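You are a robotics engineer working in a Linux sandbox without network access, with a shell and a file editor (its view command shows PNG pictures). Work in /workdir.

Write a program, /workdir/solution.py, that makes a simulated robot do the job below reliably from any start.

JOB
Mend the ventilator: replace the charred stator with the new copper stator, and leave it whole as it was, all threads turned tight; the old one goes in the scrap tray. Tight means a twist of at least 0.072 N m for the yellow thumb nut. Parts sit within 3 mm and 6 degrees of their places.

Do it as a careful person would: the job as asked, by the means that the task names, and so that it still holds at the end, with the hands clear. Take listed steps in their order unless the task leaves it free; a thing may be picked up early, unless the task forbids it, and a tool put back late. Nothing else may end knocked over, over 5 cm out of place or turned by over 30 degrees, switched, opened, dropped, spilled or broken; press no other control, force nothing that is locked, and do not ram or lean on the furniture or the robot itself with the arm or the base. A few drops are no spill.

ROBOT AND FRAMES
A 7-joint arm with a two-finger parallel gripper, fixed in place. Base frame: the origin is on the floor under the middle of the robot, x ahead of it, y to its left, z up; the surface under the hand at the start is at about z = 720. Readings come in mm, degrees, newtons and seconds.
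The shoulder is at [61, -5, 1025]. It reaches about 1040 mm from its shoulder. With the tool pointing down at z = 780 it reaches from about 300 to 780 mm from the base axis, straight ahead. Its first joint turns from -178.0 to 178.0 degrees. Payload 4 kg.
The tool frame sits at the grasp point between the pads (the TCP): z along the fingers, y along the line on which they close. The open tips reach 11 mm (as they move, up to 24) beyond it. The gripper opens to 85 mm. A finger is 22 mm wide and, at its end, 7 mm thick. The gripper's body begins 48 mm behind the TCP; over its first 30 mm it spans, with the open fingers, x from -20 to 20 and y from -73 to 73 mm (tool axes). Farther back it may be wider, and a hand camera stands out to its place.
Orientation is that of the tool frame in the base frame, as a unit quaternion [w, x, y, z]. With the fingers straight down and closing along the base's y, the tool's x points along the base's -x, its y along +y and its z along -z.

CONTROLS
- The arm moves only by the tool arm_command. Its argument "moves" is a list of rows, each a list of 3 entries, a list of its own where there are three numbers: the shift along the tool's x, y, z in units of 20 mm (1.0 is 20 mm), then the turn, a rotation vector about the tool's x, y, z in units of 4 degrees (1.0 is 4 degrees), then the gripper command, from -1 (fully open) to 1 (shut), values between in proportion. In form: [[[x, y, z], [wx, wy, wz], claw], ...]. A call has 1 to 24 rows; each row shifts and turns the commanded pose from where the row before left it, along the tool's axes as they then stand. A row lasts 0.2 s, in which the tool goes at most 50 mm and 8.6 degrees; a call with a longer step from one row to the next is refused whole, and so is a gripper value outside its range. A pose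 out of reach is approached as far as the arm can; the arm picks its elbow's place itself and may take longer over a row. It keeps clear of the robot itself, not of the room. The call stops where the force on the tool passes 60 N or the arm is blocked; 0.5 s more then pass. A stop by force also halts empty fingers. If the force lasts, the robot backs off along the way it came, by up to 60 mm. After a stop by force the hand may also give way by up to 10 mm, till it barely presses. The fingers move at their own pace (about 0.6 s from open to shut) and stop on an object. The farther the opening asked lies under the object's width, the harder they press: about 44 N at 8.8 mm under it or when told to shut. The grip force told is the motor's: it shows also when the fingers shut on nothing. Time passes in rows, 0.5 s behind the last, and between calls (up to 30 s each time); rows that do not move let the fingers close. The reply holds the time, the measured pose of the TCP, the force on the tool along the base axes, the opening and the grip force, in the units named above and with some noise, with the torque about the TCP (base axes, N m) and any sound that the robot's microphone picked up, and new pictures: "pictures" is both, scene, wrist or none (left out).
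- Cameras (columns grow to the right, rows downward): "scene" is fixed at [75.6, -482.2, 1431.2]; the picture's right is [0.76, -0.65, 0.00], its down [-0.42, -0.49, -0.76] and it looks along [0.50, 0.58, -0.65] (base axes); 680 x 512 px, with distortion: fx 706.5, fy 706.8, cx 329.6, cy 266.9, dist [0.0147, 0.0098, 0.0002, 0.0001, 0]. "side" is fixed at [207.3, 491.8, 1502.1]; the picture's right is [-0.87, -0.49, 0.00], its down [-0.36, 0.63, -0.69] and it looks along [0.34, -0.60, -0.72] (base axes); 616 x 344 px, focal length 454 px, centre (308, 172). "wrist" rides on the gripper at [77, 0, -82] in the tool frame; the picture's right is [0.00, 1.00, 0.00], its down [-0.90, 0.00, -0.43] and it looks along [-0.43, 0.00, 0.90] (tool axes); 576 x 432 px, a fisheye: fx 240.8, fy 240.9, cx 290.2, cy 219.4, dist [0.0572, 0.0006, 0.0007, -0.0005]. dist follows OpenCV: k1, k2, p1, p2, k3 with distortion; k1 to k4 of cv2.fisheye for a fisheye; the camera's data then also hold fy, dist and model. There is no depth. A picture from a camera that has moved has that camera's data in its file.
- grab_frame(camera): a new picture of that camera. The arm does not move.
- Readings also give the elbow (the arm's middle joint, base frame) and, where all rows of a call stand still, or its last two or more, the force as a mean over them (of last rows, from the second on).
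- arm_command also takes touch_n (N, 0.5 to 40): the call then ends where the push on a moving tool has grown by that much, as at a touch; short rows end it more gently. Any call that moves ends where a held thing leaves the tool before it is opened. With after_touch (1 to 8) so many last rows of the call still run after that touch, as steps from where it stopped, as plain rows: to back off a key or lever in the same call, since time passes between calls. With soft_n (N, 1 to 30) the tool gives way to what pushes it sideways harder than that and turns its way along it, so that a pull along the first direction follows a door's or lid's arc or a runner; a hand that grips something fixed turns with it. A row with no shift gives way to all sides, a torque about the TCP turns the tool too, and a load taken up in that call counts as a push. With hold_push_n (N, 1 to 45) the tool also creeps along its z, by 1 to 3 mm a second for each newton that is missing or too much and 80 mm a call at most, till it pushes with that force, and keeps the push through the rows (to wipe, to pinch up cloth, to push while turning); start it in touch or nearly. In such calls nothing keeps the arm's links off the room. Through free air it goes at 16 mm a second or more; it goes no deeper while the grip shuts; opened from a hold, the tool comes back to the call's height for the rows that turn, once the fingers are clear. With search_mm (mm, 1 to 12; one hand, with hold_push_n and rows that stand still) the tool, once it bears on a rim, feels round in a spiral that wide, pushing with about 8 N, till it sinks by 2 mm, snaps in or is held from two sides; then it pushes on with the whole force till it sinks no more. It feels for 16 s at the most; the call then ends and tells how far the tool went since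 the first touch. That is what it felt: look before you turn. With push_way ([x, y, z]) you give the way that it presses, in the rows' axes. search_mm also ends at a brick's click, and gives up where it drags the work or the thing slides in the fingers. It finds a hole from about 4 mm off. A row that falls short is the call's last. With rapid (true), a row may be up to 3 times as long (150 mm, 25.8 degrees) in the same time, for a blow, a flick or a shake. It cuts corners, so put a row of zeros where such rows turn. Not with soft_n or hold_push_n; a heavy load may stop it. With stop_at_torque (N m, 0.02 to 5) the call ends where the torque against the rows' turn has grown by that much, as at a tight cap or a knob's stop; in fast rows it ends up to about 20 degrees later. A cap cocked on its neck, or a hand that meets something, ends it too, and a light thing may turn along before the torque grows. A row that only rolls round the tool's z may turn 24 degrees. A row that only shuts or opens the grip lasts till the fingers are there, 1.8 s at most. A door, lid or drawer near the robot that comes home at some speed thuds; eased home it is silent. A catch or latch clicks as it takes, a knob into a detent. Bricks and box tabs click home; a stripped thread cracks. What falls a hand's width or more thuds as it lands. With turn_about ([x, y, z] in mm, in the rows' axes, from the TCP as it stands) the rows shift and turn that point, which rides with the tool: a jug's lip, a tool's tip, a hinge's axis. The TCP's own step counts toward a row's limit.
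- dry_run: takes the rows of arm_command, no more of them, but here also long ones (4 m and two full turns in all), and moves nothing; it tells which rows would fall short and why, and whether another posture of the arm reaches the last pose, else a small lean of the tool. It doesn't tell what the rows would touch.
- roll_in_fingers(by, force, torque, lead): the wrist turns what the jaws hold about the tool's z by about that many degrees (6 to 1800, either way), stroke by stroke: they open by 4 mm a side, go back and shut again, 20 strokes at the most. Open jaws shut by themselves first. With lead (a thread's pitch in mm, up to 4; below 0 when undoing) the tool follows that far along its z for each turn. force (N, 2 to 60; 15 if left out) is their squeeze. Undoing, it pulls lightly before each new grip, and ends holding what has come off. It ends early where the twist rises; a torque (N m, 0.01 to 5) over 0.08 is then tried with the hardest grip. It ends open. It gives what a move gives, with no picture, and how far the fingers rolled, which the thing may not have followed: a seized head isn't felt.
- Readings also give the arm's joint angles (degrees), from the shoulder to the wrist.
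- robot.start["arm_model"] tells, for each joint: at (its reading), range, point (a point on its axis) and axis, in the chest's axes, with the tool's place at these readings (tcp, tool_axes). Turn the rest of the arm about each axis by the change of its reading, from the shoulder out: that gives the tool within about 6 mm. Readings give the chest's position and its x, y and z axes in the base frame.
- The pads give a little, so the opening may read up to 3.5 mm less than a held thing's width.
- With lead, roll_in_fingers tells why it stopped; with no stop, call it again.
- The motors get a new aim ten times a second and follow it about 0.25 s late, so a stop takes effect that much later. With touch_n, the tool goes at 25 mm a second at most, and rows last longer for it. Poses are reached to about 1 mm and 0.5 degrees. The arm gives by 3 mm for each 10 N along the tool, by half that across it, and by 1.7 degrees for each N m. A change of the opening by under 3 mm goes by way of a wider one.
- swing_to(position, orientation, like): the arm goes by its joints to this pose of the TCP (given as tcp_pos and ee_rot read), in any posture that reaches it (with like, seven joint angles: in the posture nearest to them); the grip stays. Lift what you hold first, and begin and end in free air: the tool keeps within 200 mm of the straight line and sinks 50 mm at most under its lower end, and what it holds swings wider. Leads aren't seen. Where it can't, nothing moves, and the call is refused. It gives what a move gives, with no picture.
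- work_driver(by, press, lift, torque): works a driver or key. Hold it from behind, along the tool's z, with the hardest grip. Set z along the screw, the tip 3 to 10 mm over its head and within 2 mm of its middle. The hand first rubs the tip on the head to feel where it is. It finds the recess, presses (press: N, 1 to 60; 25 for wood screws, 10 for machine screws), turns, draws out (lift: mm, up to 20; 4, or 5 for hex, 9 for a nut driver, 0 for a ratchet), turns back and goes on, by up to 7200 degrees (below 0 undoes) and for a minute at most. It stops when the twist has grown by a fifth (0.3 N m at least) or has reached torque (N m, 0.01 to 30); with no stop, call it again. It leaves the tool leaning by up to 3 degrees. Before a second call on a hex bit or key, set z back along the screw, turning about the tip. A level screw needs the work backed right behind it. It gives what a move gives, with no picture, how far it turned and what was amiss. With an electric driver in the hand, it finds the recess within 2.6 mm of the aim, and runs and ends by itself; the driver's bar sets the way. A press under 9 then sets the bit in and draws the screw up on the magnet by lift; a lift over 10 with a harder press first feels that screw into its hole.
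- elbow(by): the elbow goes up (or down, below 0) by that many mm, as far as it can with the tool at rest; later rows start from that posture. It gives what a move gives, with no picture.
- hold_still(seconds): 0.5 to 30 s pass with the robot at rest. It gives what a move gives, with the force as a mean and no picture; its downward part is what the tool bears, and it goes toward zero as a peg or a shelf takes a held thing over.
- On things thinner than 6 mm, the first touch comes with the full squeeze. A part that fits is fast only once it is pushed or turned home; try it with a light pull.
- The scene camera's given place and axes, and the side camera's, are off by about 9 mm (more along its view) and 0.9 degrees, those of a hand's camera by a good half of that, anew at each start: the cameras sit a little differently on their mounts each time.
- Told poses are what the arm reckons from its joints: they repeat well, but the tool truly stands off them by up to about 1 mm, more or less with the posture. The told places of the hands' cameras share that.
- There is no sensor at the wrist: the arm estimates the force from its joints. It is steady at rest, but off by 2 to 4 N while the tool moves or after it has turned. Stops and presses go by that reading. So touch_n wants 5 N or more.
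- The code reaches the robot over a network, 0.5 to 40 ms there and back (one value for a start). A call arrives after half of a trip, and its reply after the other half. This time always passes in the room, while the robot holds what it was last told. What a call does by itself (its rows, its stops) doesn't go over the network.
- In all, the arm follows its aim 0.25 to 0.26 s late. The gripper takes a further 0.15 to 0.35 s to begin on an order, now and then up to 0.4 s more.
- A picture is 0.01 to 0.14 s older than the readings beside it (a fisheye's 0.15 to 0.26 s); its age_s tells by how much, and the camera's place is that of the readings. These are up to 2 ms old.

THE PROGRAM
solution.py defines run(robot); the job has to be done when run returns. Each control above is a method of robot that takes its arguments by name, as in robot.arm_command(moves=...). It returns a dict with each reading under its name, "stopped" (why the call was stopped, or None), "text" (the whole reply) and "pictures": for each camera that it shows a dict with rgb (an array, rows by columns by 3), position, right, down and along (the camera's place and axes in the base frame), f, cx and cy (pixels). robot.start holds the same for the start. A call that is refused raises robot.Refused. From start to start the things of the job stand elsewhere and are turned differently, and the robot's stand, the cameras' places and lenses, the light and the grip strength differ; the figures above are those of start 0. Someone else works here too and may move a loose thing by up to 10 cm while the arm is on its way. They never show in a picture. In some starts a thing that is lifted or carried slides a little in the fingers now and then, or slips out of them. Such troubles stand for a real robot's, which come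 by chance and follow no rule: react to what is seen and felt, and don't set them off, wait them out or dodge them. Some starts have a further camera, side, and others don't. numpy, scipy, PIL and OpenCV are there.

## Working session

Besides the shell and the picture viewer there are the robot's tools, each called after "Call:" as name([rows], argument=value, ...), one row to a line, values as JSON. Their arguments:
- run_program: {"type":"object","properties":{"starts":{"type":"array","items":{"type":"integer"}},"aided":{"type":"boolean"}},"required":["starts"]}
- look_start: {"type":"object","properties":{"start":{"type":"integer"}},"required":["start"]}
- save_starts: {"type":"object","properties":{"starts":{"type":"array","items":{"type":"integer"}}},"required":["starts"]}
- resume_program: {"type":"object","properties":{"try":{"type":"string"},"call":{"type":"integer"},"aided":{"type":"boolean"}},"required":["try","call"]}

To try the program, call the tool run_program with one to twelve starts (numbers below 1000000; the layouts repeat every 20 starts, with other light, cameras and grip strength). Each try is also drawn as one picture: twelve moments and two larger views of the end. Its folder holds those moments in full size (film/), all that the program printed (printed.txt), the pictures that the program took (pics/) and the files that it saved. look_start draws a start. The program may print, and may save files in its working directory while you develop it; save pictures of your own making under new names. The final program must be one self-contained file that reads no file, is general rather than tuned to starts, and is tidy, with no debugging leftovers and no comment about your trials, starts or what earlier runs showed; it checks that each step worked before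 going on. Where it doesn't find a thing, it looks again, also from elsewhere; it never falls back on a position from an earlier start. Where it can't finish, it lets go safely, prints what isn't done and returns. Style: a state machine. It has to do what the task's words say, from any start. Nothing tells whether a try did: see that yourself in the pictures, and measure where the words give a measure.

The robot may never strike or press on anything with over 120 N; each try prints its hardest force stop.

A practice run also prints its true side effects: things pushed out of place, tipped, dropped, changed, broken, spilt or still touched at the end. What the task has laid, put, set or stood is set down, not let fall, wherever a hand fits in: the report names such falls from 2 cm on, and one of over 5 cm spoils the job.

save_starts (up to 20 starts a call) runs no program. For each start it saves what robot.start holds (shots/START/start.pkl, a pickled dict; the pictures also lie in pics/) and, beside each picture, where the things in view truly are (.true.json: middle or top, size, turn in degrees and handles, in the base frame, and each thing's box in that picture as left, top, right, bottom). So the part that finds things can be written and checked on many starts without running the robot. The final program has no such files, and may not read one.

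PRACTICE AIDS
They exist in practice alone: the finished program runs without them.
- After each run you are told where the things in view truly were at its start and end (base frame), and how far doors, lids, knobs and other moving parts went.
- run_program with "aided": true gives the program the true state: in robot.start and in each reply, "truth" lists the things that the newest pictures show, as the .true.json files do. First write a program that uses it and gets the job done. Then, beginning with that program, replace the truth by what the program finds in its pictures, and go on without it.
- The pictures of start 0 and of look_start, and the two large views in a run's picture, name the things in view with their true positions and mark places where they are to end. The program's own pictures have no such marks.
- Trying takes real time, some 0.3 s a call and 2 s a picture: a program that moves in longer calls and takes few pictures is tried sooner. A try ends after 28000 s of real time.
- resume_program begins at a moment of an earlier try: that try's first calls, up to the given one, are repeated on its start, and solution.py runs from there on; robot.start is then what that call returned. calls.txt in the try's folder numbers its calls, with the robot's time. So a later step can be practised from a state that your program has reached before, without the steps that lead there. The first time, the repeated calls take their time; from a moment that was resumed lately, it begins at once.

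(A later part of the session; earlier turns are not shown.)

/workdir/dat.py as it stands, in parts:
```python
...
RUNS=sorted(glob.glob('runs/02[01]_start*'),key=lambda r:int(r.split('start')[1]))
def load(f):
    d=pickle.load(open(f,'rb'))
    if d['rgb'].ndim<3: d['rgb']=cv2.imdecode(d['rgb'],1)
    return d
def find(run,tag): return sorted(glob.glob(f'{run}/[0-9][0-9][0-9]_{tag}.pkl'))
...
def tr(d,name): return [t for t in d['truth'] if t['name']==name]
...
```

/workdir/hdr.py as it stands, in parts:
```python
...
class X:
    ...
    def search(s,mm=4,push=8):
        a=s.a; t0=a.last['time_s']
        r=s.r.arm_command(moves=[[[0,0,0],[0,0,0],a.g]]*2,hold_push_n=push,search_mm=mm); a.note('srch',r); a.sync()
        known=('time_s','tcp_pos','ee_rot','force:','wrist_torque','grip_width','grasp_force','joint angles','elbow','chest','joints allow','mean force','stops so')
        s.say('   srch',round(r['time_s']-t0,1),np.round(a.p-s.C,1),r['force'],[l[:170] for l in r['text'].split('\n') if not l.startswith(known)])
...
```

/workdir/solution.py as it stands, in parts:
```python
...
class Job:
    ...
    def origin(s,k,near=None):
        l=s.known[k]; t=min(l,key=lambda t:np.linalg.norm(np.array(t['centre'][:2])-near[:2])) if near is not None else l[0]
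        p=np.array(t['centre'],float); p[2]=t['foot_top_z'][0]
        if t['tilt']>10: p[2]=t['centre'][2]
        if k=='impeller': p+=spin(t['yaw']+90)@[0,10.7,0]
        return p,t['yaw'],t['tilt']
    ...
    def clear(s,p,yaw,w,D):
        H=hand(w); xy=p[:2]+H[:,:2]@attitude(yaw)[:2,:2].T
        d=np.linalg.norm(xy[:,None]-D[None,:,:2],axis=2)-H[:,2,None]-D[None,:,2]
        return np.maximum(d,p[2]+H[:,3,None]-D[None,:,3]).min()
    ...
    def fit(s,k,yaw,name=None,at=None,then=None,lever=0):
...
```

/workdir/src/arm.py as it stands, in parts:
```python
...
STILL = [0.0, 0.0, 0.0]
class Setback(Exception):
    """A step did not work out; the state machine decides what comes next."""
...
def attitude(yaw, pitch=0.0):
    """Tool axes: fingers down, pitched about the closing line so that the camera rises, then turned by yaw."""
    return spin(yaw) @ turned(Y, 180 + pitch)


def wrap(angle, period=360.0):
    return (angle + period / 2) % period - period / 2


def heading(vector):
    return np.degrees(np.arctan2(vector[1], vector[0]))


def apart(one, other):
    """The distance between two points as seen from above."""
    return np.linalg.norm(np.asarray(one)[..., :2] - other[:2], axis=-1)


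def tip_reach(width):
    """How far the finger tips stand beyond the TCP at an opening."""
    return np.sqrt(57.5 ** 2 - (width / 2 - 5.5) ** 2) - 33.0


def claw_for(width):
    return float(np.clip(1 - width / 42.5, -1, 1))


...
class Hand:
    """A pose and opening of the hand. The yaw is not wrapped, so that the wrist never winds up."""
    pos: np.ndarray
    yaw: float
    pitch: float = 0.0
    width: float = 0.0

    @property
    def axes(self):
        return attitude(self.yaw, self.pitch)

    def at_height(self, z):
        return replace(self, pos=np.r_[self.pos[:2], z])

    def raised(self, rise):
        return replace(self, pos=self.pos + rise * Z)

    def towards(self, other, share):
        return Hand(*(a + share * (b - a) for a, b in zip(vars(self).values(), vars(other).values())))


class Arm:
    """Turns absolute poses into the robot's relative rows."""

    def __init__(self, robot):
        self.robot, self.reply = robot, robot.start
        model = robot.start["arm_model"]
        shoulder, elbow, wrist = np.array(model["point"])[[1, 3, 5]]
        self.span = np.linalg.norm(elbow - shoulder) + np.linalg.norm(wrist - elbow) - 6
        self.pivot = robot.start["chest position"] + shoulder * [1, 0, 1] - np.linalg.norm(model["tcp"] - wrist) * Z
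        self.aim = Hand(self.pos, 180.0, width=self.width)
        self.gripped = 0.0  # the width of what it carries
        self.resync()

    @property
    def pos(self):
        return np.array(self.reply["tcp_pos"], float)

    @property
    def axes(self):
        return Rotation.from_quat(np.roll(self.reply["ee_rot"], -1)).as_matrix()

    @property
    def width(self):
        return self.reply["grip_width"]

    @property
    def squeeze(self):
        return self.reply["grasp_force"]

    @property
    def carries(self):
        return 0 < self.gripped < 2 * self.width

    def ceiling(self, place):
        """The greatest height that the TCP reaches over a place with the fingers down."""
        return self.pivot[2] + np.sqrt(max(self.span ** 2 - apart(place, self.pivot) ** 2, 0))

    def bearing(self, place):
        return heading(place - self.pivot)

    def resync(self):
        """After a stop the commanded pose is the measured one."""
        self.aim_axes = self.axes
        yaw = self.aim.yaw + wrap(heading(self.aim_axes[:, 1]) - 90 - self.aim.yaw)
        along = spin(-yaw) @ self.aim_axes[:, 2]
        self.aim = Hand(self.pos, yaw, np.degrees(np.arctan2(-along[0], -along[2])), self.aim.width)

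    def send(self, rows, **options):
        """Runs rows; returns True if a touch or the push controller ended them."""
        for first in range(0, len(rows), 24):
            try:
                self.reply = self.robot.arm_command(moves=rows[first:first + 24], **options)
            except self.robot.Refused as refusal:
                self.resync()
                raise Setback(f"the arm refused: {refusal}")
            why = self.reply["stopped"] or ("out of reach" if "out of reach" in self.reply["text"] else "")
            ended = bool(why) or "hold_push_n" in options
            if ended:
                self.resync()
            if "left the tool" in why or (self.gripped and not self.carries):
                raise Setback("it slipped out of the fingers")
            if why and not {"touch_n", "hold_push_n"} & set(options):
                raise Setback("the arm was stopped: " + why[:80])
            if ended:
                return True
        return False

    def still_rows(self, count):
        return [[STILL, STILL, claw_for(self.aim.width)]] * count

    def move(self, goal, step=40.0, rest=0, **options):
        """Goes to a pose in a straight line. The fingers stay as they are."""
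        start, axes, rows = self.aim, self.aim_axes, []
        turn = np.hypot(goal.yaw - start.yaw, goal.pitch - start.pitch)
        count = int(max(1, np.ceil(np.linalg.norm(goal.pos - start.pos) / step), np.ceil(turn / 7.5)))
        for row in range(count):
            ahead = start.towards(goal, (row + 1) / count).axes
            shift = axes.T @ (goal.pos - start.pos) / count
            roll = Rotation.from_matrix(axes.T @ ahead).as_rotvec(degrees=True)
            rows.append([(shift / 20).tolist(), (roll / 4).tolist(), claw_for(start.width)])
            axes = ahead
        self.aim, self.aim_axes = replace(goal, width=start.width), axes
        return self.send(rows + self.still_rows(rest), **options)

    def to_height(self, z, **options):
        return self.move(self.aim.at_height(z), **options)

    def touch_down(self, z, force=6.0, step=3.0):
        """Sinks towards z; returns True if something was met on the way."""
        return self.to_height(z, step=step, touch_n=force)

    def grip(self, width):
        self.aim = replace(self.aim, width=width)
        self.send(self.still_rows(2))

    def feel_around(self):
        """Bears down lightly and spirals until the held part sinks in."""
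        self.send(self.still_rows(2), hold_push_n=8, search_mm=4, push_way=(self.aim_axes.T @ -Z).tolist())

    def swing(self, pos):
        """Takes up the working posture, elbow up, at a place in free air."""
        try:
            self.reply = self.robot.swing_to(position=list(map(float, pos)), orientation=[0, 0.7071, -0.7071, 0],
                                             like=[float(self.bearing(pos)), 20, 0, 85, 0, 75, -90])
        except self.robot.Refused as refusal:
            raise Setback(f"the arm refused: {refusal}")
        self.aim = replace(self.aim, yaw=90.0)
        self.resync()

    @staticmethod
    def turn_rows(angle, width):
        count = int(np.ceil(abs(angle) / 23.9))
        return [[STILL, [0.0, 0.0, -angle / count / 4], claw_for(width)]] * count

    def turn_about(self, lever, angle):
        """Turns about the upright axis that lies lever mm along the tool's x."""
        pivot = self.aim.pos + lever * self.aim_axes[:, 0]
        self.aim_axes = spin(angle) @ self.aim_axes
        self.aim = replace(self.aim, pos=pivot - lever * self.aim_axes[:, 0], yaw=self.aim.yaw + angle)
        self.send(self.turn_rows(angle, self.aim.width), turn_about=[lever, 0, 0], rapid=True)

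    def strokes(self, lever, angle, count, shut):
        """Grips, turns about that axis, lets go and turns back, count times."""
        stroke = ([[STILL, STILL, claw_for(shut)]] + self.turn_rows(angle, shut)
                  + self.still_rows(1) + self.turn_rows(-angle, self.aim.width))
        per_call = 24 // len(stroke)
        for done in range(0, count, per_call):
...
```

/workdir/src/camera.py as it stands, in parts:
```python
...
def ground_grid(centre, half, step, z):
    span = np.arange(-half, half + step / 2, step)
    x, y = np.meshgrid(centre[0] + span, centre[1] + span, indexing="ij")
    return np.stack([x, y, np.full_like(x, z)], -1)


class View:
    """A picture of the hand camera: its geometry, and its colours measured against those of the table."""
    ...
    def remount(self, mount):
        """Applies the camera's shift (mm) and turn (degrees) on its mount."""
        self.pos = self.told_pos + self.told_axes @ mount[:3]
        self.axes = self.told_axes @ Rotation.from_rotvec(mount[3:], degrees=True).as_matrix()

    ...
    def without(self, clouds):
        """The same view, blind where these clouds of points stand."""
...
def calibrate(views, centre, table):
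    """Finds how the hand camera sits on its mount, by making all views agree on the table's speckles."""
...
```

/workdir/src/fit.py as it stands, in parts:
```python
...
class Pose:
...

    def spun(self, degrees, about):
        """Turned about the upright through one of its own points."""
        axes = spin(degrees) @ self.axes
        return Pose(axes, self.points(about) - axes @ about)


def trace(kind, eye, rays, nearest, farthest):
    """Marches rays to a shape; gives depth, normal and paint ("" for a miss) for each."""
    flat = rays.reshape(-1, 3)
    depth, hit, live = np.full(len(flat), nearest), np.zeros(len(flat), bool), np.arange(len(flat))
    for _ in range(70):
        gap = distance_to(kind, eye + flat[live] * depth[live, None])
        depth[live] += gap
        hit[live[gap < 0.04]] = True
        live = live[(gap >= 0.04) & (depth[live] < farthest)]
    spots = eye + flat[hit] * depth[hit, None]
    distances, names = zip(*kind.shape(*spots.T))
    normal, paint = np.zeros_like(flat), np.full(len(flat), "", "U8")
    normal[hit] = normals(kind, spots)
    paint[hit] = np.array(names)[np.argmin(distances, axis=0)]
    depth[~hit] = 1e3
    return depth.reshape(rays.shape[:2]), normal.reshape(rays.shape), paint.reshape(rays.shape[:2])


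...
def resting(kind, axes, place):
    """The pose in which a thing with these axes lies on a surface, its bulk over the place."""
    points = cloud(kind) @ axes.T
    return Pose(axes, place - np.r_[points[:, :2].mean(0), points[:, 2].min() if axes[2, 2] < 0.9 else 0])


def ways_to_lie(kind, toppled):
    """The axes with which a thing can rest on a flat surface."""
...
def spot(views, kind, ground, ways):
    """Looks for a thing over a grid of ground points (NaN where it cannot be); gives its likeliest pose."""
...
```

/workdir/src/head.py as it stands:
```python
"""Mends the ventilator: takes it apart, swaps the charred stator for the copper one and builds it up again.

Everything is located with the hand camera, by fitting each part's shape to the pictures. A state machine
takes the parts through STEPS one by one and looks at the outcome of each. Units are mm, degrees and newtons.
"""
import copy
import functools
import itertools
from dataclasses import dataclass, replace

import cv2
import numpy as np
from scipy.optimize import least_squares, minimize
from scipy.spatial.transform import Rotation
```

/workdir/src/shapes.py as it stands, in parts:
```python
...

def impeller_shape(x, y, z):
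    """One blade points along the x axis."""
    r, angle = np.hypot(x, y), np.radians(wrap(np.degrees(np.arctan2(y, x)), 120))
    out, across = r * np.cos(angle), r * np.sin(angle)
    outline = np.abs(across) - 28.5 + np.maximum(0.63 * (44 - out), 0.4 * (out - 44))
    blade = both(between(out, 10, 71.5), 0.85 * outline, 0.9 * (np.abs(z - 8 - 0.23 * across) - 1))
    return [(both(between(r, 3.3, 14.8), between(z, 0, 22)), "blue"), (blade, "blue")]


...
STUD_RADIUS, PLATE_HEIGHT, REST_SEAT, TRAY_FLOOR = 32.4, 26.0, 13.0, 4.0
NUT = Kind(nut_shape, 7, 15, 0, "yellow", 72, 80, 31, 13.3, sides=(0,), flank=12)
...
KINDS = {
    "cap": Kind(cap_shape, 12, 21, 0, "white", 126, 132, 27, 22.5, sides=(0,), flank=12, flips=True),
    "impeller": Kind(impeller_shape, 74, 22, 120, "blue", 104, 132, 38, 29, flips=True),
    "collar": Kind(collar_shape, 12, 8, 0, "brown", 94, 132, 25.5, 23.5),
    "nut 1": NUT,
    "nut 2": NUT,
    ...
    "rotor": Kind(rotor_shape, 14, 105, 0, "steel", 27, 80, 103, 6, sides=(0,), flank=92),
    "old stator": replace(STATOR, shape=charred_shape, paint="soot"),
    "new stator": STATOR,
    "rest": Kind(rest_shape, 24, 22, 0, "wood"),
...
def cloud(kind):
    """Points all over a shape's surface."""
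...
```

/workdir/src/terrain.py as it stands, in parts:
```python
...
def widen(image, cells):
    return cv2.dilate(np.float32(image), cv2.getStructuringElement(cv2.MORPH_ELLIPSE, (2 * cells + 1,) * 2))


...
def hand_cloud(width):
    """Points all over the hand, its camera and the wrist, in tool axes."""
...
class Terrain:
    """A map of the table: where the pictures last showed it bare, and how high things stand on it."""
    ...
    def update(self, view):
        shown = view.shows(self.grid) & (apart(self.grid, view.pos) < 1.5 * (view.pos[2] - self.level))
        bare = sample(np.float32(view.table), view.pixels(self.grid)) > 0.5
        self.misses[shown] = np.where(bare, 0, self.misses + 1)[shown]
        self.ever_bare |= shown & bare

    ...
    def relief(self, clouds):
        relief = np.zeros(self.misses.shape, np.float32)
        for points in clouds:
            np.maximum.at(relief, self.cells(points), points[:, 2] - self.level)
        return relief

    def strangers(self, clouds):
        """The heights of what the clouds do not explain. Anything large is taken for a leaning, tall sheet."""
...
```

```bash
cd /workdir && cat > /tmp/q.py <<'E'
from dat import *
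import re
for r in RUNS:
    L=open(r+'/detail.txt').read().split('\n')
    on=False; E=[]; gf=[]
    for l in L:
        if l.startswith('TOP nut0'): on=True
        if l.startswith('FREE'): on=False
        m=re.search(r'n=(\d+) p=\[(.*?)\] err=\[(.*?)\].* w=(\S+) gf=(\S+)',l)
        if m and on and int(m[1])>10: E.append(list(map(float,m[3].split())))
        if m and float(m[4])<1: gf.append(float(m[5]))
    g=[l for l in L if l.startswith('gmax')]
    t=[tr(load(f),'small rotor')[0] for f in find(r,'rotor_on_see')[:1]]
    E=np.array(E)
    print(r[9:],g,'shut',np.round(gf[:3],1),'stroke err',E.mean(0).round(1),E.std(0).round(1),[(x['tilt'],x['foot_top_z']) for x in t])
E
PYTHONPATH=. python3 /tmp/q.py; grep -h "went since" runs/02*/detail.txt | sed 's/.*push_way//; s/.*search_mm//' | cut -c1-420 | head -8; grep -h DROP runs/02*/printed.txt | cut -c1-200
```

```text
'] stopped in row 2: it sank and bears again, or is held from t ['the tool went since the first touch: [0.3, 1.3, -23.9]']
'] stopped in row 2: it sank and bears again, or is held from t ['the tool went since the first touch: [-0.4, -1.2, -0.1]']
'] stopped in row 2: it sank and bears again, or is held from t ['the tool went since the first touch: [0.8, -1.2, -23.7]']
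'] stopped in row 2: it sank and bears again, or is held from t ['the tool went since the first touch: [-3.5, -2.0, -4.8]']
']  ['the tool went since the first touch: [1.8, 4.5, -0.2]']
']  ['the tool went since the first touch: [3.2, 0.8, 0.0]']
']  ['the tool went since the first touch: [-0.7, 0.4, 0.0]']
']  ['the tool went since the first touch: [-0.6, 1.6, -1.1]']
t=387 DROP bridge tcp [ -0.3   1.  896.5] now [  0.   0. 801.] -102.0 0
t=507 DROP bridge tcp [-108.6  -99.4  896.1] now [-128. -103.  689.] -73.0 90
t=424 DROP bridge tcp [ -31.6 -190.7  899.4] now [ -96. -293.  733.] 8.0 180
t=446 DROP old tcp [ -0.3   0.7 840.6] now [  0.   0. 758.] -89.0 0
t=331 DROP nut1 tcp [ 26.8 -24.6 832.8] now [ 23. -23. 794.] -124.0 0
t=718 DROP nut1 tcp [-97.5  47.3 810.9] now [-23.  23. 792.] -112.0 0
t=729 DROP nut1 tcp [-20.3  20.6 846. ] now [-23.  23. 792.] -112.0 0
t=739 DROP nut1 tcp [-20.4  20.5 845.7] now [-23.  23. 792.] -112.0 0
t=749 DROP nut1 tcp [-21.1  20.5 846. ] now [-23.  23. 792.] -112.0 0
t=407 DROP bridge tcp [-10.5 149.6 906.5] now [-11. 144. 720.] -82.0 0
t=493 DROP new tcp [ 32.9 118.8 850.7] now [ 65. 221. 720.] 0.0 0Traceback (most recent call last):
  File "/tmp/q.py", line 1, in <module>
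    from dat import *
  File "/workdir/dat.py", line 1, in <module>
    import pickle,glob,cv2,numpy as np,os,re
ModuleNotFoundError: No module named 'cv2'
```

```bash
cd /workdir && echo $PYTHONPATH; cp /tmp/q.py t_q.py; python3 t_q.py
```

```text
start0 ['gmax 43.6'] shut [35.1 35.3 35.3] stroke err [0.1 0.2 0.4] [0.4 0.3 0.3] [(0, [733.0, 838.0])]
start1 ['gmax 31.5'] shut [25.4 25.9 25.9] stroke err [ 0.1 -0.4  0.2] [0.3 0.3 0.2] []
start2 ['gmax 38.8'] shut [31.2 31.7 31.2] stroke err [-0.2 -0.1 -0. ] [0.3 0.2 0.3] [(0, [733.0, 838.0])]
start3 ['gmax 40.4'] shut [32.5 33.  32.5] stroke err [0.1 0.6 0.3] [0.2 0.3 0.3] [(0, [733.0, 838.0])]
start5 ['gmax 35.4'] shut [26.3 26.2 25.5] stroke err [-0.2  0.2 -0.1] [0.3 0.3 0.3] []
start6 ['gmax 38.4'] shut [30.9 31.  30.8] stroke err [ 0.8 -0.   0.2] [0.2 0.3 0.2] [(0, [733.0, 838.0])]
start8 ['gmax 43.1'] shut [35.5 35.  35.7] stroke err [-0.2  0.5  0.4] [0.3 0.3 0.3] [(0, [733.0, 838.0])]
start9 ['gmax 41.6'] shut [33.8 33.4 34.5] stroke err [0.1 0.1 0.2] [0.3 0.3 0.2] [(0, [733.0, 838.0])]
start11 ['gmax 34.9'] shut [28.3 28.1 28. ] stroke err [ 0.1 -0.3  0.1] [0.3 0.3 0.2] [(0, [733.0, 838.0])]
start13 ['gmax 34.5'] shut [28.6 27.5 28.1] stroke err [0.5 0.2 0.3] [0.4 0.4 0.3] [(0, [733.0, 838.0])]
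start14 ['gmax 30.9'] shut [24.8 24.5 25. ] stroke err [-0.2 -0.1  0.3] [0.3 0.4 0.2] [(0, [733.0, 838.0])]
start15 ['gmax 39.7'] shut [32.1 31.6 31.5] stroke err [-0.4  0.6  0. ] [0.3 0.3 0.3] []
start16 ['gmax 37.1'] shut [29.9 30.1 30.2] stroke err [-0.2  0.2  0.2] [0.1 0.4 0.2] [(0, [733.0, 838.0])]
start17 ['gmax 37.6'] shut [30.2 31.  30.5] stroke err [ 0.4  0.3 -0. ] [0.2 0.3 0.3] [(0, [733.0, 838.0])]
start18 ['gmax 40.9'] shut [33.  33.1 33.2] stroke err [ 0.7 -0.2  0.3] [0.3 0.4 0.3] [(0, [733.0, 838.0])]
```

```bash
cd /workdir && python3 - <<'E'
s=open('src/arm.py').read()
a=s.index('class Arm:')
s=s[:a]+'''class Arm:
    """Turns absolute poses into the robot's relative rows."""

    def __init__(self, robot):
        self.robot, self.reply = robot, robot.start
        model = robot.start["arm_model"]
        shoulder, elbow, wrist = np.array(model["point"])[[1, 3, 5]]
        self.shoulder = robot.start["chest position"] + shoulder * [1, 0, 1]
        self.span = np.linalg.norm(elbow - shoulder) + np.linalg.norm(wrist - elbow) - 6
        self.hand_length = np.linalg.norm(model["tcp"] - wrist)
        self.aim = Hand(self.pos, 180.0, width=self.width)
        self.gripped = 0.0  # the width of what it carries
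        self.resync()

    @property
    def pos(self):
        return np.array(self.reply["tcp_pos"], float)

    @property
    def axes(self):
        return Rotation.from_quat(np.roll(self.reply["ee_rot"], -1)).as_matrix()

    @property
    def width(self):
        return self.reply["grip_width"]

    @property
    def squeeze(self):
        return self.reply["grasp_force"]

    @property
    def carries(self):
        return 0 < self.gripped < 2 * self.width

    def ceiling(self, hand):
        """The greatest height to which a pose can be raised."""
        wrist = hand.pos - self.hand_length * hand.axes[:, 2]
        room = np.sqrt(max(self.span ** 2 - apart(wrist, self.shoulder) ** 2, 0))
        return hand.pos[2] + self.shoulder[2] + room - wrist[2]

    def bearing(self, place):
        return heading(place - self.shoulder)

    def resync(self):
        """After a stop the commanded pose is the measured one."""
        self.aim_axes = self.axes
        yaw = self.aim.yaw + wrap(heading(self.aim_axes[:, 1]) - 90 - self.aim.yaw)
        along = spin(-yaw) @ self.aim_axes[:, 2]
        self.aim = Hand(self.pos, yaw, np.degrees(np.arctan2(-along[0], -along[2])), self.aim.width)

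    def send(self, rows, **options):
        """Runs rows; returns True if a touch or the push controller ended them."""
        for first in range(0, len(rows), 24):
            try:
                self.reply = self.robot.arm_command(moves=rows[first:first + 24], **options)
            except self.robot.Refused as refusal:
                self.resync()
                raise Setback(f"the arm refused: {refusal}")
            why = self.reply["stopped"] or ("out of reach" if "out of reach" in self.reply["text"] else "")
            ended = bool(why) or "hold_push_n" in options
            if ended:
                self.resync()
            if "left the tool" in why or (self.gripped and not self.carries):
                self.gripped = 0.0
                raise Setback("it slipped out of the fingers")
            if why and not {"touch_n", "hold_push_n"} & set(options):
                raise Setback("the arm was stopped: " + why[:80])
            if ended:
                return True
        return False

    def still_rows(self, count):
        return [[STILL, STILL, claw_for(self.aim.width)]] * count

    def rows_along(self, path, step, turn_step=7.5):
        """The rows that lead through some poses in straight lines, with the fingers as they are."""
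        axes, rows = self.aim_axes, []
        for start, goal in zip((self.aim, *path), path):
            turn = np.hypot(goal.yaw - start.yaw, goal.pitch - start.pitch)
            count = int(max(1, np.ceil(np.linalg.norm(goal.pos - start.pos) / step), np.ceil(turn / turn_step)))
            for row in range(count):
                ahead = start.towards(goal, (row + 1) / count).axes
                shift = axes.T @ (goal.pos - start.pos) / count
                roll = Rotation.from_matrix(axes.T @ ahead).as_rotvec(degrees=True)
                rows.append([(shift / 20).tolist(), (roll / 4).tolist(), claw_for(self.aim.width)])
                axes = ahead
        return rows

    def move(self, *path, step=40.0, rest=0, **options):
        rows = self.rows_along(path, step)
        self.aim, self.aim_axes = replace(path[-1], width=self.aim.width), path[-1].axes
        return self.send(rows + self.still_rows(rest), **options)

    def home_in(self, goal):
        """Goes to a pose nearby and takes out what the arm misses it by."""
        self.move(goal, step=15, rest=1)
        if np.linalg.norm(self.pos - goal.pos) > 0.5:
            self.move(replace(goal, pos=2 * goal.pos - self.pos), rest=1)

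    def to_height(self, z, **options):
        return self.move(self.aim.at_height(z), **options)

    def touch_down(self, z, force=6.0):
        """Sinks towards z; returns True if something was met on the way."""
        return self.to_height(z, step=3, touch_n=force)

    def grip(self, width):
        self.aim = replace(self.aim, width=width)
        self.send(self.still_rows(2))

    def feel_around(self):
        """Bears down lightly and spirals until the held part sinks in."""
        self.send(self.still_rows(2), hold_push_n=8, search_mm=4, push_way=(self.aim_axes.T @ -Z).tolist())

    def picture(self):
        self.send(self.still_rows(1), pictures="wrist")
        return self.reply["pictures"]["wrist"]

'''+s[s.index('    def swing(self'):]
open('src/arm.py','w').write(s)

s=open('src/fit.py').read()
a=s.index('    def spun(self'); b=s.index('def trace(')
s=s[:a]+'''    def raised(self, rise):
        return Pose(self.axes, self.origin + rise * Z)


'''+s[b:]
s=s.replace('''    @property
    def tilt(self):
        return np.degrees(np.arccos(np.clip(self.axes[2, 2], -1, 1)))
''','''    @property
    def tilt(self):
        return np.degrees(np.arccos(np.clip(self.axes[2, 2], -1, 1)))

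    @property
    def toppled(self):
        return self.tilt > 20
''')
open('src/fit.py','w').write(s)
s=open('src/head.py').read()
s=s.replace("import copy\n","import copy\nimport enum\n")
open('src/head.py','w').write(s)
E
cat > src/bench.py <<'E'
# ---------------------------------------------------------------- looking and moving over the table

TABLE_HEIGHT = 720.0  # roughly; it is measured by touch
SEEN, SPOTTED, CERTAIN = 0.22, 0.28, 0.42  # scores: where a thing is expected, elsewhere, beyond doubt
HOVER = 45.0  # above a grasp, for the last look
CRUISE = 125.0  # above the table, for the lowest point of hand and load on longer ways
HANDY_YAW = 135.0  # against the arm's bearing
LOOKOUTS = [(0, -130, 90), (0, 290, 90), (-20, 0, 180), (40, -300, 240), (110, 200, 150), (110, -150, 180)]


class Bench:
    """What is known to stand on the table, and how the hand looks at it and moves over it."""

    def __init__(self, robot):
        self.arm, self.mount, self.terrain = Arm(robot), np.zeros(6), None
        self.poses = {}  # where each thing that is not in the hand was last seen
        self.lost = {}  # the last known pose of each thing that is no longer there
        self.seats = {}  # where each part belongs on the ventilator
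        self.load = self.held = None  # the part in the hand, and its pose in tool axes

    # What is known

    @property
    def centre(self):
        return self.poses["frame"].origin

    def carried(self):
        return Pose(self.arm.axes @ self.held.axes, self.arm.pos + self.arm.axes @ self.held.origin)

    def in_tool_axes(self, pose):
        return Pose(self.arm.axes.T @ pose.axes, self.arm.axes.T @ (pose.origin - self.arm.pos))

    def take(self, name):
        self.load, self.held = name, self.in_tool_axes(self.poses.pop(name))
        self.arm.gripped = self.arm.width

    def put(self, pose):
        self.poses[self.load] = pose
        self.load, self.arm.gripped = None, 0.0

    def lose(self, name):
        self.lost[name] = self.poses.pop(name)

    def clouds(self, *skip):
        poses = {**self.poses, self.load: self.carried()} if self.load else self.poses
        return [pose.points(cloud(KINDS[name])) for name, pose in poses.items() if name not in skip]

    def heights(self, *skip):
        return np.maximum(self.terrain.strangers(self.clouds(self.load)),
                          self.terrain.relief(self.clouds(self.load, *skip)))

    def on_spindle(self, name, pose):
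        """Whether a part is upright on its shaft or studs, at whatever height."""
        return name in self.seats and not pose.toppled and apart(pose.origin, self.seats[name].origin) < 3

    def whereabouts(self, name):
        pose = self.poses[name]
        if self.on_spindle(name, pose):
            seat, period = self.seats[name], 90 if "stator" in name else KINDS[name].period
            askew = period and abs(wrap(pose.yaw - seat.yaw, period)) > 6
            return "astray" if askew or abs(pose.origin[2] - seat.origin[2]) > 3.5 else "ventilator"
        if pose.toppled:
            return "astray"
        return next((home for home, near in (("rest", 5), ("tray", 25))
                     if home in self.poses and apart(pose.origin, self.poses[home].origin) < near), "table")

    # Moving

    def body(self, width):
        """Points all over the hand and its load, in tool axes."""
        if self.load:
            return np.concatenate([hand_cloud(round(self.arm.gripped)), self.held.points(cloud(KINDS[self.load]))])
        return hand_cloud(round(width))

    def cleared(self, hand):
        """The pose, raised until it is clear of everything and lowered into reach."""
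        floor = self.terrain.floor(widen(self.heights(), 2), hand, self.body(hand.width))
        return hand.at_height(min(max(hand.pos[2], floor + 6), self.arm.ceiling(hand)))

    def travel(self, goal):
        """Goes up, across and down to a pose; round tall things if the straight way leads over them."""
        arm, start, heights, body = self.arm, self.arm.aim, widen(self.heights(), 3), self.body(goal.width)
        detours, routes = [[]], []
        if apart(start.pos, goal.pos) > 60:
            early, late = (replace(hand, pos=hand.pos - 120 * spin(arm.bearing(hand.pos))[:, 0])
                           for hand in (start, goal))
            detours += [[early], [late], [early, late]]
        for detour in detours:
            path = [start]
            for corner in (*detour, goal):
                count = int(max(apart(corner.pos, path[-1].pos) / 20, abs(corner.yaw - path[-1].yaw) / 7,
                                abs(corner.pitch - path[-1].pitch) / 7)) + 1
                path += [path[-1].towards(corner, (index + 1) / count) for index in range(count)]
            floors = np.array([self.terrain.floor(heights, hand, body) + 6 for hand in path])
            ceilings = np.array([arm.ceiling(hand) for hand in path])
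            cruise = self.terrain.level + CRUISE - (body @ goal.axes.T)[:, 2].min() if len(detours) > 1 else 0
            levels = np.minimum(np.maximum([hand.pos[2] for hand in path], max(floors.max(), cruise)), ceilings)
            routes.append((20 * len(path) + 4 * floors.max() + 100 * (floors - levels).clip(0).max(),
                           [hand.at_height(z) for hand, z in zip(path, levels)]))
        path = min(routes, key=lambda route: route[0])[1]
        if not self.load and goal.width != start.width:
            arm.move(path[0])
            arm.aim = replace(arm.aim, width=goal.width)
        arm.move(*path, goal)

    def hand_at(self, point, offset, yaw, pitch=0.0, width=0.0):
        """The hand that has a point at an offset (tool axes) from its TCP."""
        middle = self.arm.bearing(point) + 180
        return Hand(point - attitude(yaw, pitch) @ offset, middle + wrap(yaw - middle), pitch, min(width, 85.0))

    def awkwardness(self, hand, maps):
        """Grows as the wrist leaves its handy yaw, and steeply as the fingers or the camera lack room."""
        turn = hand.yaw - self.arm.bearing(hand.pos)
        lacks = [self.terrain.floor(heights, hand, hand_cloud(round(hand.width))) - hand.pos[2] for heights in maps]
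        return (abs(turn - HANDY_YAW) + np.clip(lacks, 0, 30) @ [60, 6]
                + 1000 * (not 25 < turn < 310) + 5000 * (self.arm.ceiling(hand) < hand.pos[2]))

    def room_maps(self, *skip):
        heights = self.heights(*skip)
        return widen(heights, 1), widen(heights, 4)

    def handiest(self, hands, *skip):
        maps = self.room_maps(*skip)
        return min(hands, key=lambda hand: self.awkwardness(hand, maps))

    def stack(self):
        return [name for name, pose in self.poses.items() if name == "frame" or self.on_spindle(name, pose)]

    def free_places(self, radius, hands_at):
        """Of the hands that hands_at offers for bare places on the table, the best ones in order."""
        terrain, maps = self.terrain, self.room_maps()
        gap, inland = (cv2.distanceTransform(np.uint8(area), cv2.DIST_L2, 5) * terrain.CELL
                       for area in (maps[0] == 0, terrain.top()))
        reach = apart(terrain.grid, self.arm.shoulder)
        costs = apart(terrain.grid, self.centre) + 2 * (130 - inland).clip(0) + 3 * (radius + 45 - gap).clip(0)
        free = (gap > radius + 20) & (inland > radius + 35) & (reach > 310) & (reach < 640)
        free[1::2] = free[:, 1::2] = False
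        offers = []
        for cost, place in sorted(zip(costs[free], terrain.grid[free]), key=lambda pair: pair[0]):
            if offers and cost > min(offer[0] for offer in offers) + 40:
                break
            offers += [(cost + self.awkwardness(hand, maps), hand) for hand in hands_at(place)]
        if not offers:
            raise Setback("there is no room on the table")
        return [hand for _, hand in sorted(offers, key=lambda offer: offer[0])]

    # Looking

    def look(self):
        view = View(self.arm.picture(), (self.arm.pos, self.arm.axes, self.arm.width), self.mount)
        if self.terrain:
            self.terrain.update(view.without(self.clouds()))
        return view

    def overlook(self, place, yaw, height):
        """A pose from which the camera sees a place past the fingers and their load."""
        return self.cleared(self.hand_at(place, 50 * X, yaw, width=85).at_height(self.terrain.level + height))

    def lookout(self, x, y, yaw):
        hand = Hand(self.centre + [x, y, 250], yaw, width=85.0)
        return hand.at_height(min(hand.pos[2], self.arm.ceiling(hand)))

    def recognise(self, name, views, guess):
        """The pose near a guess that fits the views best."""
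        kind = KINDS[name]
        points = guess.points(cloud(kind))
        above = [other[other[:, 2] > points[:, 2].max() + 1] for other in self.clouds(name, "frame")]
        views = [view.without(other for other in above if len(other)) for view in views]
        if self.on_spindle(name, guess):
            seat, reach = self.seats[name], (kind.entry - kind.seat) // 2 + 6
            poses = [Pose(axes @ seat.axes, seat.origin + (reach - 6) * Z) for axes in ways_to_lie(kind, False)]
            return best_fit(views, kind, poses, [Z], reach)
        place = np.r_[points[:, :2].mean(0), points[:, 2].min() if guess.toppled else guess.origin[2]]
        return best_fit(views, kind, [resting(kind, axes, place) for axes in ways_to_lie(kind, guess.toppled)], [X, Y], 8)

    def sightings(self, name, views, near, reach):
        """The likeliest pose of a thing within reach of a point, for each place where it could rest."""
        kind, terrain = KINDS[name], self.terrain
        if name in self.seats and name in self.lost and apart(self.lost[name].origin, self.centre) < 80:
            yield self.recognise(name, views, self.seats[name])
        area = terrain.top() & (terrain.strangers(self.clouds(self.load)) < 60) & (apart(terrain.grid, near) < reach)
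        floors = [(None, 0.0, area)]
        if name == "rotor":
            floors.append(("rest", REST_SEAT, area))
        if name in self.lost and kind.seat:
            floors += [(support, rise, area & (apart(terrain.grid, self.poses[support].origin) < radius))
                       for support, rise, radius in (("frame", PLATE_HEIGHT, 72), ("tray", TRAY_FLOOR, 55))
                       if support in self.poses]
        for support, rise, cells in floors:
            ground = terrain.grid + rise * Z
            ground[~cells, 2] = np.nan
            others = self.clouds(support)
            yield spot([view.without(others) for view in views], kind, ground, ways_to_lie(kind, name in self.lost))

    def pick_out(self, name, views, near, reach=np.inf):
        """Notes where a thing is, if the views show it."""
        found = []
        for pose in self.sightings(name, views, near, reach):
            found.append(pose)
            if pose.score > CERTAIN:
                break
        best = max(found, key=lambda pose: pose.score)
        if best.score > SPOTTED:
            self.poses[name] = best
            self.lost.pop(name, None)
        return name in self.poses

    def look_from(self, hand):
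        self.travel(hand)
        return self.look()

    def search(self, name):
        """Looks for a thing: round the place where it was, then all over the table."""
        views = []
        if name in self.lost:
            place = self.lost[name].origin
            views = [self.look_from(self.overlook(place, self.arm.bearing(place) + yaw, 200)) for yaw in (240, 160, 80)]
            if self.pick_out(name, views, place, 170):
                return
        for lookouts in (LOOKOUTS[:3], LOOKOUTS[3:]):
            views += [self.look_from(self.cleared(self.lookout(*lookout))) for lookout in lookouts]
            if self.pick_out(name, views, self.centre):
                return
        raise Setback(f"the {name} is nowhere to be seen")

    def find(self, name, viewpoint):
        """Takes a thing's pose from a close look, at the viewpoint that suits where it turns out to be."""
        seen = False
        for _ in range(6):
            if name not in self.poses:
                self.search(name)
            hand, aim = viewpoint(), self.arm.aim
            if np.linalg.norm(hand.pos - aim.pos) > 8 or abs(hand.yaw - aim.yaw) + abs(hand.pitch - aim.pitch) > 10:
                self.travel(hand)
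            elif seen:
                return
            pose = self.recognise(name, [self.look()], self.poses[name])
            if pose.score < SEEN:
                self.lose(name)
            elif seen and apart(pose.origin, self.poses[name].origin) < 3:
                self.poses[name] = pose
                return
            else:
                self.poses[name] = pose
            seen = name in self.poses
        raise Setback(f"the {name} is not where it seems to be")

    # Getting to know the table

    def set_up(self, impeller, level):
        """Starts the map afresh from the impeller's pose."""
        centre = np.r_[impeller.origin[:2], level]
        self.terrain = Terrain(centre)
        self.seats = {name: Pose(impeller.axes, centre + KINDS[name].seat * Z)
                      for name in ("cap", "impeller", "collar", "rotor")}
        self.poses = {"frame": Pose(np.eye(3), centre), **self.seats}

    def sight_impeller(self):
        kind = KINDS["impeller"]
        places = [np.array([x, y, TABLE_HEIGHT + 330]) for x, y in ((430, 0), (480, 200), (480, -200))]
        self.arm.swing(places[0])
        for place in places:
            self.arm.move(Hand(place, 90.0))
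            ground = ground_grid(place + 100 * X, 400, 5, TABLE_HEIGHT + kind.seat)
            pose = spot([self.look()], kind, ground, ways_to_lie(kind, False))
            if pose.score > CERTAIN:
                return pose
        raise Setback("the ventilator is nowhere to be seen")

    def survey(self):
        """Measures the table, calibrates the hand camera, and finds the ventilator and all that the job needs."""
        arm, self.mount, self.terrain = self.arm, np.zeros(6), None
        impeller = self.sight_impeller()
        self.set_up(impeller, TABLE_HEIGHT)
        views = []
        for lookout in LOOKOUTS[:3]:
            arm.move(self.lookout(*lookout))
            views.append(self.look())

        hand = self.free_places(45, lambda place: [self.hand_at(place, 70 * Z, 180)])[0]
        self.travel(hand)
        if not arm.touch_down(TABLE_HEIGHT + tip_reach(0) - 25, 5):
            raise Setback("the table is not where it should be")
        level = arm.pos[2] - tip_reach(0)
        arm.to_height(level + 70)
        views += [self.look_from(self.cleared(replace(hand, yaw=yaw, width=85.0))) for yaw in (255, 180, 105)]

        self.mount = calibrate(views, self.centre, level)
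        for view in views:
            view.remount(self.mount)
        impeller = Pose(impeller.axes, impeller.origin + (level - TABLE_HEIGHT) * Z)
        impeller = best_fit(views[2::-1], KINDS["impeller"], [impeller], [X, Y], 20)
        if impeller.score < SPOTTED:
            raise Setback("the impeller does not show clearly")
        self.set_up(impeller, level)
        for view in views:
            self.terrain.update(view.without(self.clouds()))
        for name in ("tray", "rest", "new stator"):
            if not self.pick_out(name, views, self.centre):
                self.search(name)

    def gauge(self):
        """Takes the ventilator's axis and the line of its studs from the bridge and the two nuts."""
        bridge, nut, bearing = KINDS["bridge"], KINDS["nut 1"], self.arm.bearing(self.centre)
        views = [self.look_from(self.cleared(self.hand_at(self.centre, 165 * Z, bearing + yaw, width=60)))
                 for yaw in (200, 90, HANDY_YAW)]
        poses = [Pose(axes, self.centre + bridge.seat * Z) for axes in ways_to_lie(bridge, False)]
        arm_way = best_fit(views, bridge, poses, [X, Y], 2).axes[:, 0]
        nuts = [best_fit(views, nut, [Pose(np.eye(3), self.centre + nut.seat * Z + side * STUD_RADIUS * arm_way)],
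                         [X, Y], 4) for side in (1, -1)]
        line, middle = nuts[0].origin - nuts[1].origin, (nuts[0].origin + nuts[1].origin) / 2
        if (min(pose.score for pose in nuts) < SEEN or apart(middle, self.centre) > 3
                or abs(np.linalg.norm(line) - 2 * STUD_RADIUS) > 2):
            raise Setback("the nuts do not show clearly")
        self.centre[:2] = middle[:2]
        for seat in self.seats.values():
            seat.origin[:2] = middle[:2]
        for name, side in (("nut 1", 1), ("nut 2", -1), ("bridge", 0), ("old stator", 0), ("new stator", 0)):
            axes = spin(heading(line))
            self.seats[name] = Pose(axes, self.centre + axes @ [side * STUD_RADIUS, 0, KINDS[name].seat])
            self.poses.setdefault(name, self.seats[name])


E
cat > src/job.py <<'E'
# ---------------------------------------------------------------- the thumb nuts


@dataclass(frozen=True)
class Stroke:
    """A way of turning a nut. The bridge leaves little room, so the pads take it off their middle."""
    depth: float  # of the TCP, under where the shut fingers touch the top of the seated nut
    lever: float  # from the TCP to the nut's axis
    swing: float

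    def count(self, travel):
        return int(np.ceil(travel / (0.94 * THREAD_PITCH * self.swing / 360)))


THREAD_PITCH = 0.8
FIRM, DEEP, HIGH = Stroke(9.2, 6.0, 30.0), Stroke(9.2, 7.5, 54.0), Stroke(3.2, 4.0, 94.0)
CLEAR_OF_BRIDGE, OFF_THREAD = 2.1, 5.0  # how far out a nut can be taken by HIGH strokes, and comes free
RUNNING, TIGHTENING, LOOSENING = 15.0, 24.0, 26.0  # squeezes; at TIGHTENING the pads slip at about 0.15 N m
UNDO, DO_UP = 1, -1


class Nut:
    """Works one nut on its stud."""

    def __init__(self, bench, name):
        self.arm, self.seat = bench.arm, bench.seats[name].origin
        handy = self.arm.bearing(self.seat) + HANDY_YAW
        self.yaw = handy + wrap(bench.seats[name].yaw - handy, 180)
        self.side = np.sign(attitude(self.yaw)[:, 0] @ (self.seat - bench.centre)) * -1
        self.seated_top = None
        self.top = self.seat[2] + NUT.height + tip_reach(0)

    def hand(self, lever, yaw, z, width):
        return Hand(self.seat - self.side * lever * attitude(yaw)[:, 0], yaw, width=width).at_height(z)

    def above(self):
        return self.hand(HIGH.lever, self.yaw, self.top + OFF_THREAD + 7, 0.0)

    def height(self):
        """How far the nut stands out, by touching its top with shut fingers."""
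        arm = self.arm
        arm.to_height(self.above().pos[2])
        arm.grip(0.0)
        arm.move(self.above(), rest=1)
        if not arm.touch_down(self.top - 5, 5):
            raise Setback("there is no nut on the stud")
        if self.seated_top is None:
            self.top = self.seated_top = arm.pos[2]
        out = arm.pos[2] - self.top
        arm.to_height(self.above().pos[2])
        return out

    def take_up(self, stroke, sense):
        """Brings the open fingers to the start of a stroke."""
        hand = self.hand(stroke.lever, self.yaw - sense * stroke.swing / 2, self.top - stroke.depth, 20.0)
        self.arm.grip(hand.width)
        self.arm.move(hand.at_height(max(hand.pos[2], self.arm.aim.pos[2])))
        self.arm.home_in(hand)

    def opening_for(self, squeeze):
        return 12.9 - 8.8 * min(squeeze / self.arm.strength, 1)

    def spin(self, stroke, sense, travel):
        self.take_up(stroke, sense)
        self.arm.strokes(self.side * stroke.lever, sense * stroke.swing, stroke.count(travel), self.opening_for(RUNNING))

    def wrench(self, sense, squeeze):
        """One firm stroke; returns True if the nut stood still, so that its corners worked the pads apart."""
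        arm, lever = self.arm, self.side * FIRM.lever
        arm.grip(self.opening_for(squeeze))
        widths = [arm.width]
        for _ in range(3):
            arm.turn_about(lever, sense * FIRM.swing / 3)
            widths.append(arm.width)
        arm.grip(20.0)
        arm.turn_about(lever, -sense * FIRM.swing)
        return np.ptp(widths) > 0.45

    def follows_pull(self):
        """Whether the held nut comes up with a light pull."""
        arm = self.arm
        before, rest_at = arm.pos[2], arm.aim.pos[2]
        arm.to_height(rest_at + 2.5, rest=2)
        free = arm.pos[2] - before > 1.5
        arm.to_height(rest_at)
        return free

    def undo(self):
        """Turns the nut off its thread and leaves it between the fingers."""
        arm, out = self.arm, self.height()
        for _ in range(3):
            if out < CLEAR_OF_BRIDGE - 0.3:
                self.take_up(FIRM, UNDO)
                for _ in range(2):
                    self.wrench(UNDO, LOOSENING)
                self.spin(DEEP, UNDO, CLEAR_OF_BRIDGE - out)
                out = self.height()
        if out < CLEAR_OF_BRIDGE - 0.3:
            raise Setback("it does not turn")
        self.spin(HIGH, UNDO, max(OFF_THREAD - 0.8 - out, 0))
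        for _ in range(14):
            arm.grip(self.opening_for(19))
            arm.turn_about(self.side * HIGH.lever, HIGH.swing)
            if self.follows_pull():
                return
            arm.grip(20.0)
            arm.turn_about(self.side * HIGH.lever, -HIGH.swing)
        raise Setback("it does not come off its thread")

    def start(self):
        """Catches the thread with the nut that is held against the stud."""
        arm = self.arm
        arm.grip(self.opening_for(22))
        arm.to_height(arm.aim.pos[2] - 1)
        arm.turn_about(self.side * HIGH.lever, -80)

    def do_up(self):
        """Runs the nut down and tightens it until the pads slip on it."""
        out = self.height()
        for _ in range(4):
            if out > 0.25:
                if out > CLEAR_OF_BRIDGE + 0.3:
                    self.spin(HIGH, DO_UP, out - CLEAR_OF_BRIDGE)
                self.spin(DEEP, DO_UP, min(out, CLEAR_OF_BRIDGE + 0.3))
                out = self.height()
        if out > 0.25:
            raise Setback("it does not run down its thread")
        self.take_up(FIRM, DO_UP)
        slips = 0
        for _ in range(16):
            slips += self.wrench(DO_UP, TIGHTENING)
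            if slips == 3:
                break
        if slips < 3 or abs(self.height()) > 0.5:
            raise Setback("it is not tight")


# ---------------------------------------------------------------- the job

STEPS = ([(name, "table") for name in ("cap", "impeller", "collar", "nut 1", "nut 2", "bridge")]
         + [("rotor", "rest"), ("old stator", "tray")]
         + [(name, "ventilator") for name in ("new stator", "rotor", "bridge", "nut 1", "nut 2", "collar", "impeller", "cap")])
ROUNDS_PER_STEP = 10


class State(enum.Enum):
    SURVEY, LOCATE, UNSCREW, PICK, LIFT, PARK, SCRAP, INSERT, SCREW, PRESS, INSPECT, RECOVER, GIVE_UP, END = range(14)


class Repair:
    """The state machine. Each state is the method of that name, and returns the next state."""

    def __init__(self, robot):
        self.bench = Bench(robot)
        self.arm = self.bench.arm
        self.steps = list(STEPS)
        self.rounds = 0  # that the present step has taken
        self.placed = set()  # the parts that stand as the hand left them
        self.nuts = {}
        self.surveyed, self.trouble = False, ""

    @property
    def name(self):
        return self.steps[0][0]

    @property
    def goal(self):
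        return self.steps[0][1]

    @property
    def kind(self):
        return KINDS[self.name]

    def run(self):
        state = State.SURVEY
        while state is not State.END:
            try:
                state = getattr(self, state.name.lower())()
            except Setback as setback:
                self.trouble = str(setback)
                self.rounds += 1
                state = State.RECOVER if self.rounds < ROUNDS_PER_STEP else State.GIVE_UP

    # Grasps

    def grasp_offset(self):
        """Where the upright part's origin lies in tool axes when it is held."""
        nut = self.nuts.get(self.name)
        return np.array([nut.side * HIGH.lever if nut else 0.0, 0.0, self.kind.grip])

    def grasp(self):
        """The best pose of the hand for taking the part as it lies."""
        bench, kind, pose = self.bench, self.kind, self.bench.poses[self.name]
        width = kind.width + 18
        if not pose.toppled:
            hands = [bench.hand_at(pose.origin, self.grasp_offset(), pose.yaw + hold, 0, width) for hold in kind.holds]
        elif pose.tilt < 135:
            point, offset = pose.points(kind.flank * Z), (tip_reach(kind.width) - 5) * Z
            hands = [bench.hand_at(point, offset, heading(pose.axes[:, 2]) + turn, pitch, width)
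                     for turn, pitch in ((180, -15), (0, 0))]
        else:
            offset = [-5, 0, tip_reach(2 * kind.radius) - 8]
            hands = [bench.hand_at(pose.origin, offset, pose.yaw + turn, -15, 85) for turn in (90, 270)]
        return bench.handiest(hands, *(bench.stack() if bench.on_spindle(self.name, pose) else [self.name]))

    def lean(self):
        """The pitch of the hand at which the held part is upright."""
        up = self.bench.held.axes[:, 2]
        return wrap(np.degrees(np.arctan2(up[0], -up[2])) - 45) + 45

    def hands_for(self, seat):
        """The poses of the hand that bring the held part to a seat."""
        held, pitch, period = self.bench.held, self.lean(), self.kind.period or 15
        yaw = seat.yaw - heading(attitude(0, pitch) @ held.axes[:, 0])
        return [self.bench.hand_at(seat.origin, held.origin, yaw + turn, pitch, self.arm.gripped + 16)
                for turn in range(0, 360, period)]

    def held_as_taken(self):
        """Looks at the part in the fingers and notes where it is; returns False if it has slid."""
        bench, view = self.bench, self.bench.look()
        expected = bench.carried()
        seen = best_fit([view], self.kind, [expected], [X, Y], 10)
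        if seen.score < SEEN or apart(seen.origin, expected.origin) > 1.5:
            return False
        bench.held = bench.in_tool_axes(Pose(seen.axes, (seen.origin + expected.origin) / 2))
        return True

    def let_go(self, pose):
        width = min(self.arm.gripped + 16, 85.0)
        self.bench.put(pose)
        self.arm.grip(width)
        self.arm.to_height(min(self.arm.aim.pos[2] + HOVER, self.arm.ceiling(self.arm.aim)), step=20)

    # States

    def survey(self):
        self.bench.survey()
        self.surveyed = True
        return State.LOCATE

    def locate(self):
        """Looks at the step's part: goes on to the next step if it is where it should be, else fetches it."""
        bench, name = self.bench, self.name
        if name not in bench.seats:
            bench.gauge()
            self.nuts = {nut: Nut(bench, nut) for nut in ("nut 1", "nut 2")}
        bench.find(name, lambda: bench.cleared(self.grasp().raised(HOVER)))
        place = bench.whereabouts(name)
        if place == "ventilator":
            bench.poses[name] = bench.seats[name]
        if place == self.goal and name in self.placed:
            self.steps.pop(0)
            self.placed.discard(name)
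            self.rounds = 0
            return State.LOCATE if self.steps else State.INSPECT
        self.rounds += 1
        if self.rounds > ROUNDS_PER_STEP:
            return State.GIVE_UP
        if name in self.nuts and bench.on_spindle(name, bench.poses[name]):
            return State.SCREW if self.goal == "ventilator" else State.UNSCREW
        return State.PICK

    def unscrew(self):
        bench, nut = self.bench, self.nuts[self.name]
        self.arm.move(nut.above().at_height(self.arm.aim.pos[2]))
        nut.undo()
        self.arm.grip(0.0)
        bench.poses[self.name] = bench.seats[self.name].raised(OFF_THREAD)
        bench.take(self.name)
        return State.LIFT

    def pick(self):
        arm, hand = self.arm, self.grasp()
        self.placed.discard(self.name)
        arm.aim = replace(arm.aim, width=hand.width)
        arm.move(hand.at_height(arm.aim.pos[2]))
        arm.home_in(hand.raised(min(self.kind.height + 4, arm.aim.pos[2] - hand.pos[2])))
        arm.touch_down(hand.pos[2], 8)
        if arm.pos[2] > hand.pos[2] + 3:
            raise Setback("something is in the way of the fingers")
        arm.grip(0.0)
        expected = self.kind.width if self.bench.poses[self.name].tilt < 135 else 2 * self.kind.radius
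        if abs(arm.width - expected) > 3.5:
            raise Setback("the fingers did not close on it")
        arm.strength = arm.squeeze
        self.bench.take(self.name)
        self.bench.held.origin[1] = 0.0
        return State.LIFT

    def lift(self):
        """Draws the part straight up; puts it back if it snags or brings the rotor along."""
        arm, bench, start = self.arm, self.bench, self.bench.carried()
        fitted, low = bench.on_spindle(self.name, start), arm.aim.pos[2]
        rise = bench.terrain.level + self.kind.entry + 12 - start.origin[2] if fitted else 30.0
        snagged = arm.to_height(low + rise, step=5, touch_n=25)
        if fitted and self.name == "bridge" and not snagged:
            rotor = bench.recognise("rotor", [bench.look()], bench.seats["rotor"])
            snagged = rotor.score < SEEN or rotor.origin[2] > bench.seats["rotor"].origin[2] + 5
        if snagged:
            arm.touch_down(low - 2, 10)
            self.let_go(bench.carried())
            raise Setback("it does not come away freely")
        return self.destination()

    def destination(self):
        if self.name == "rotor":
            return State.INSERT
        if abs(self.lean()) > 20 or self.goal == "table":
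            return State.PARK
        return State.SCRAP if self.goal == "tray" else State.INSERT

    def lower_onto(self, hand):
        """Brings the load down until it rests; it may have slid in the fingers."""
        self.bench.travel(self.bench.cleared(hand.raised(20)))
        if not self.arm.touch_down(hand.pos[2] - 20):
            raise Setback("there is nothing under it")
        if self.arm.pos[2] > hand.pos[2] + 14:
            self.arm.to_height(self.arm.pos[2] + HOVER)
            raise Setback("something is in its way")

    def park(self):
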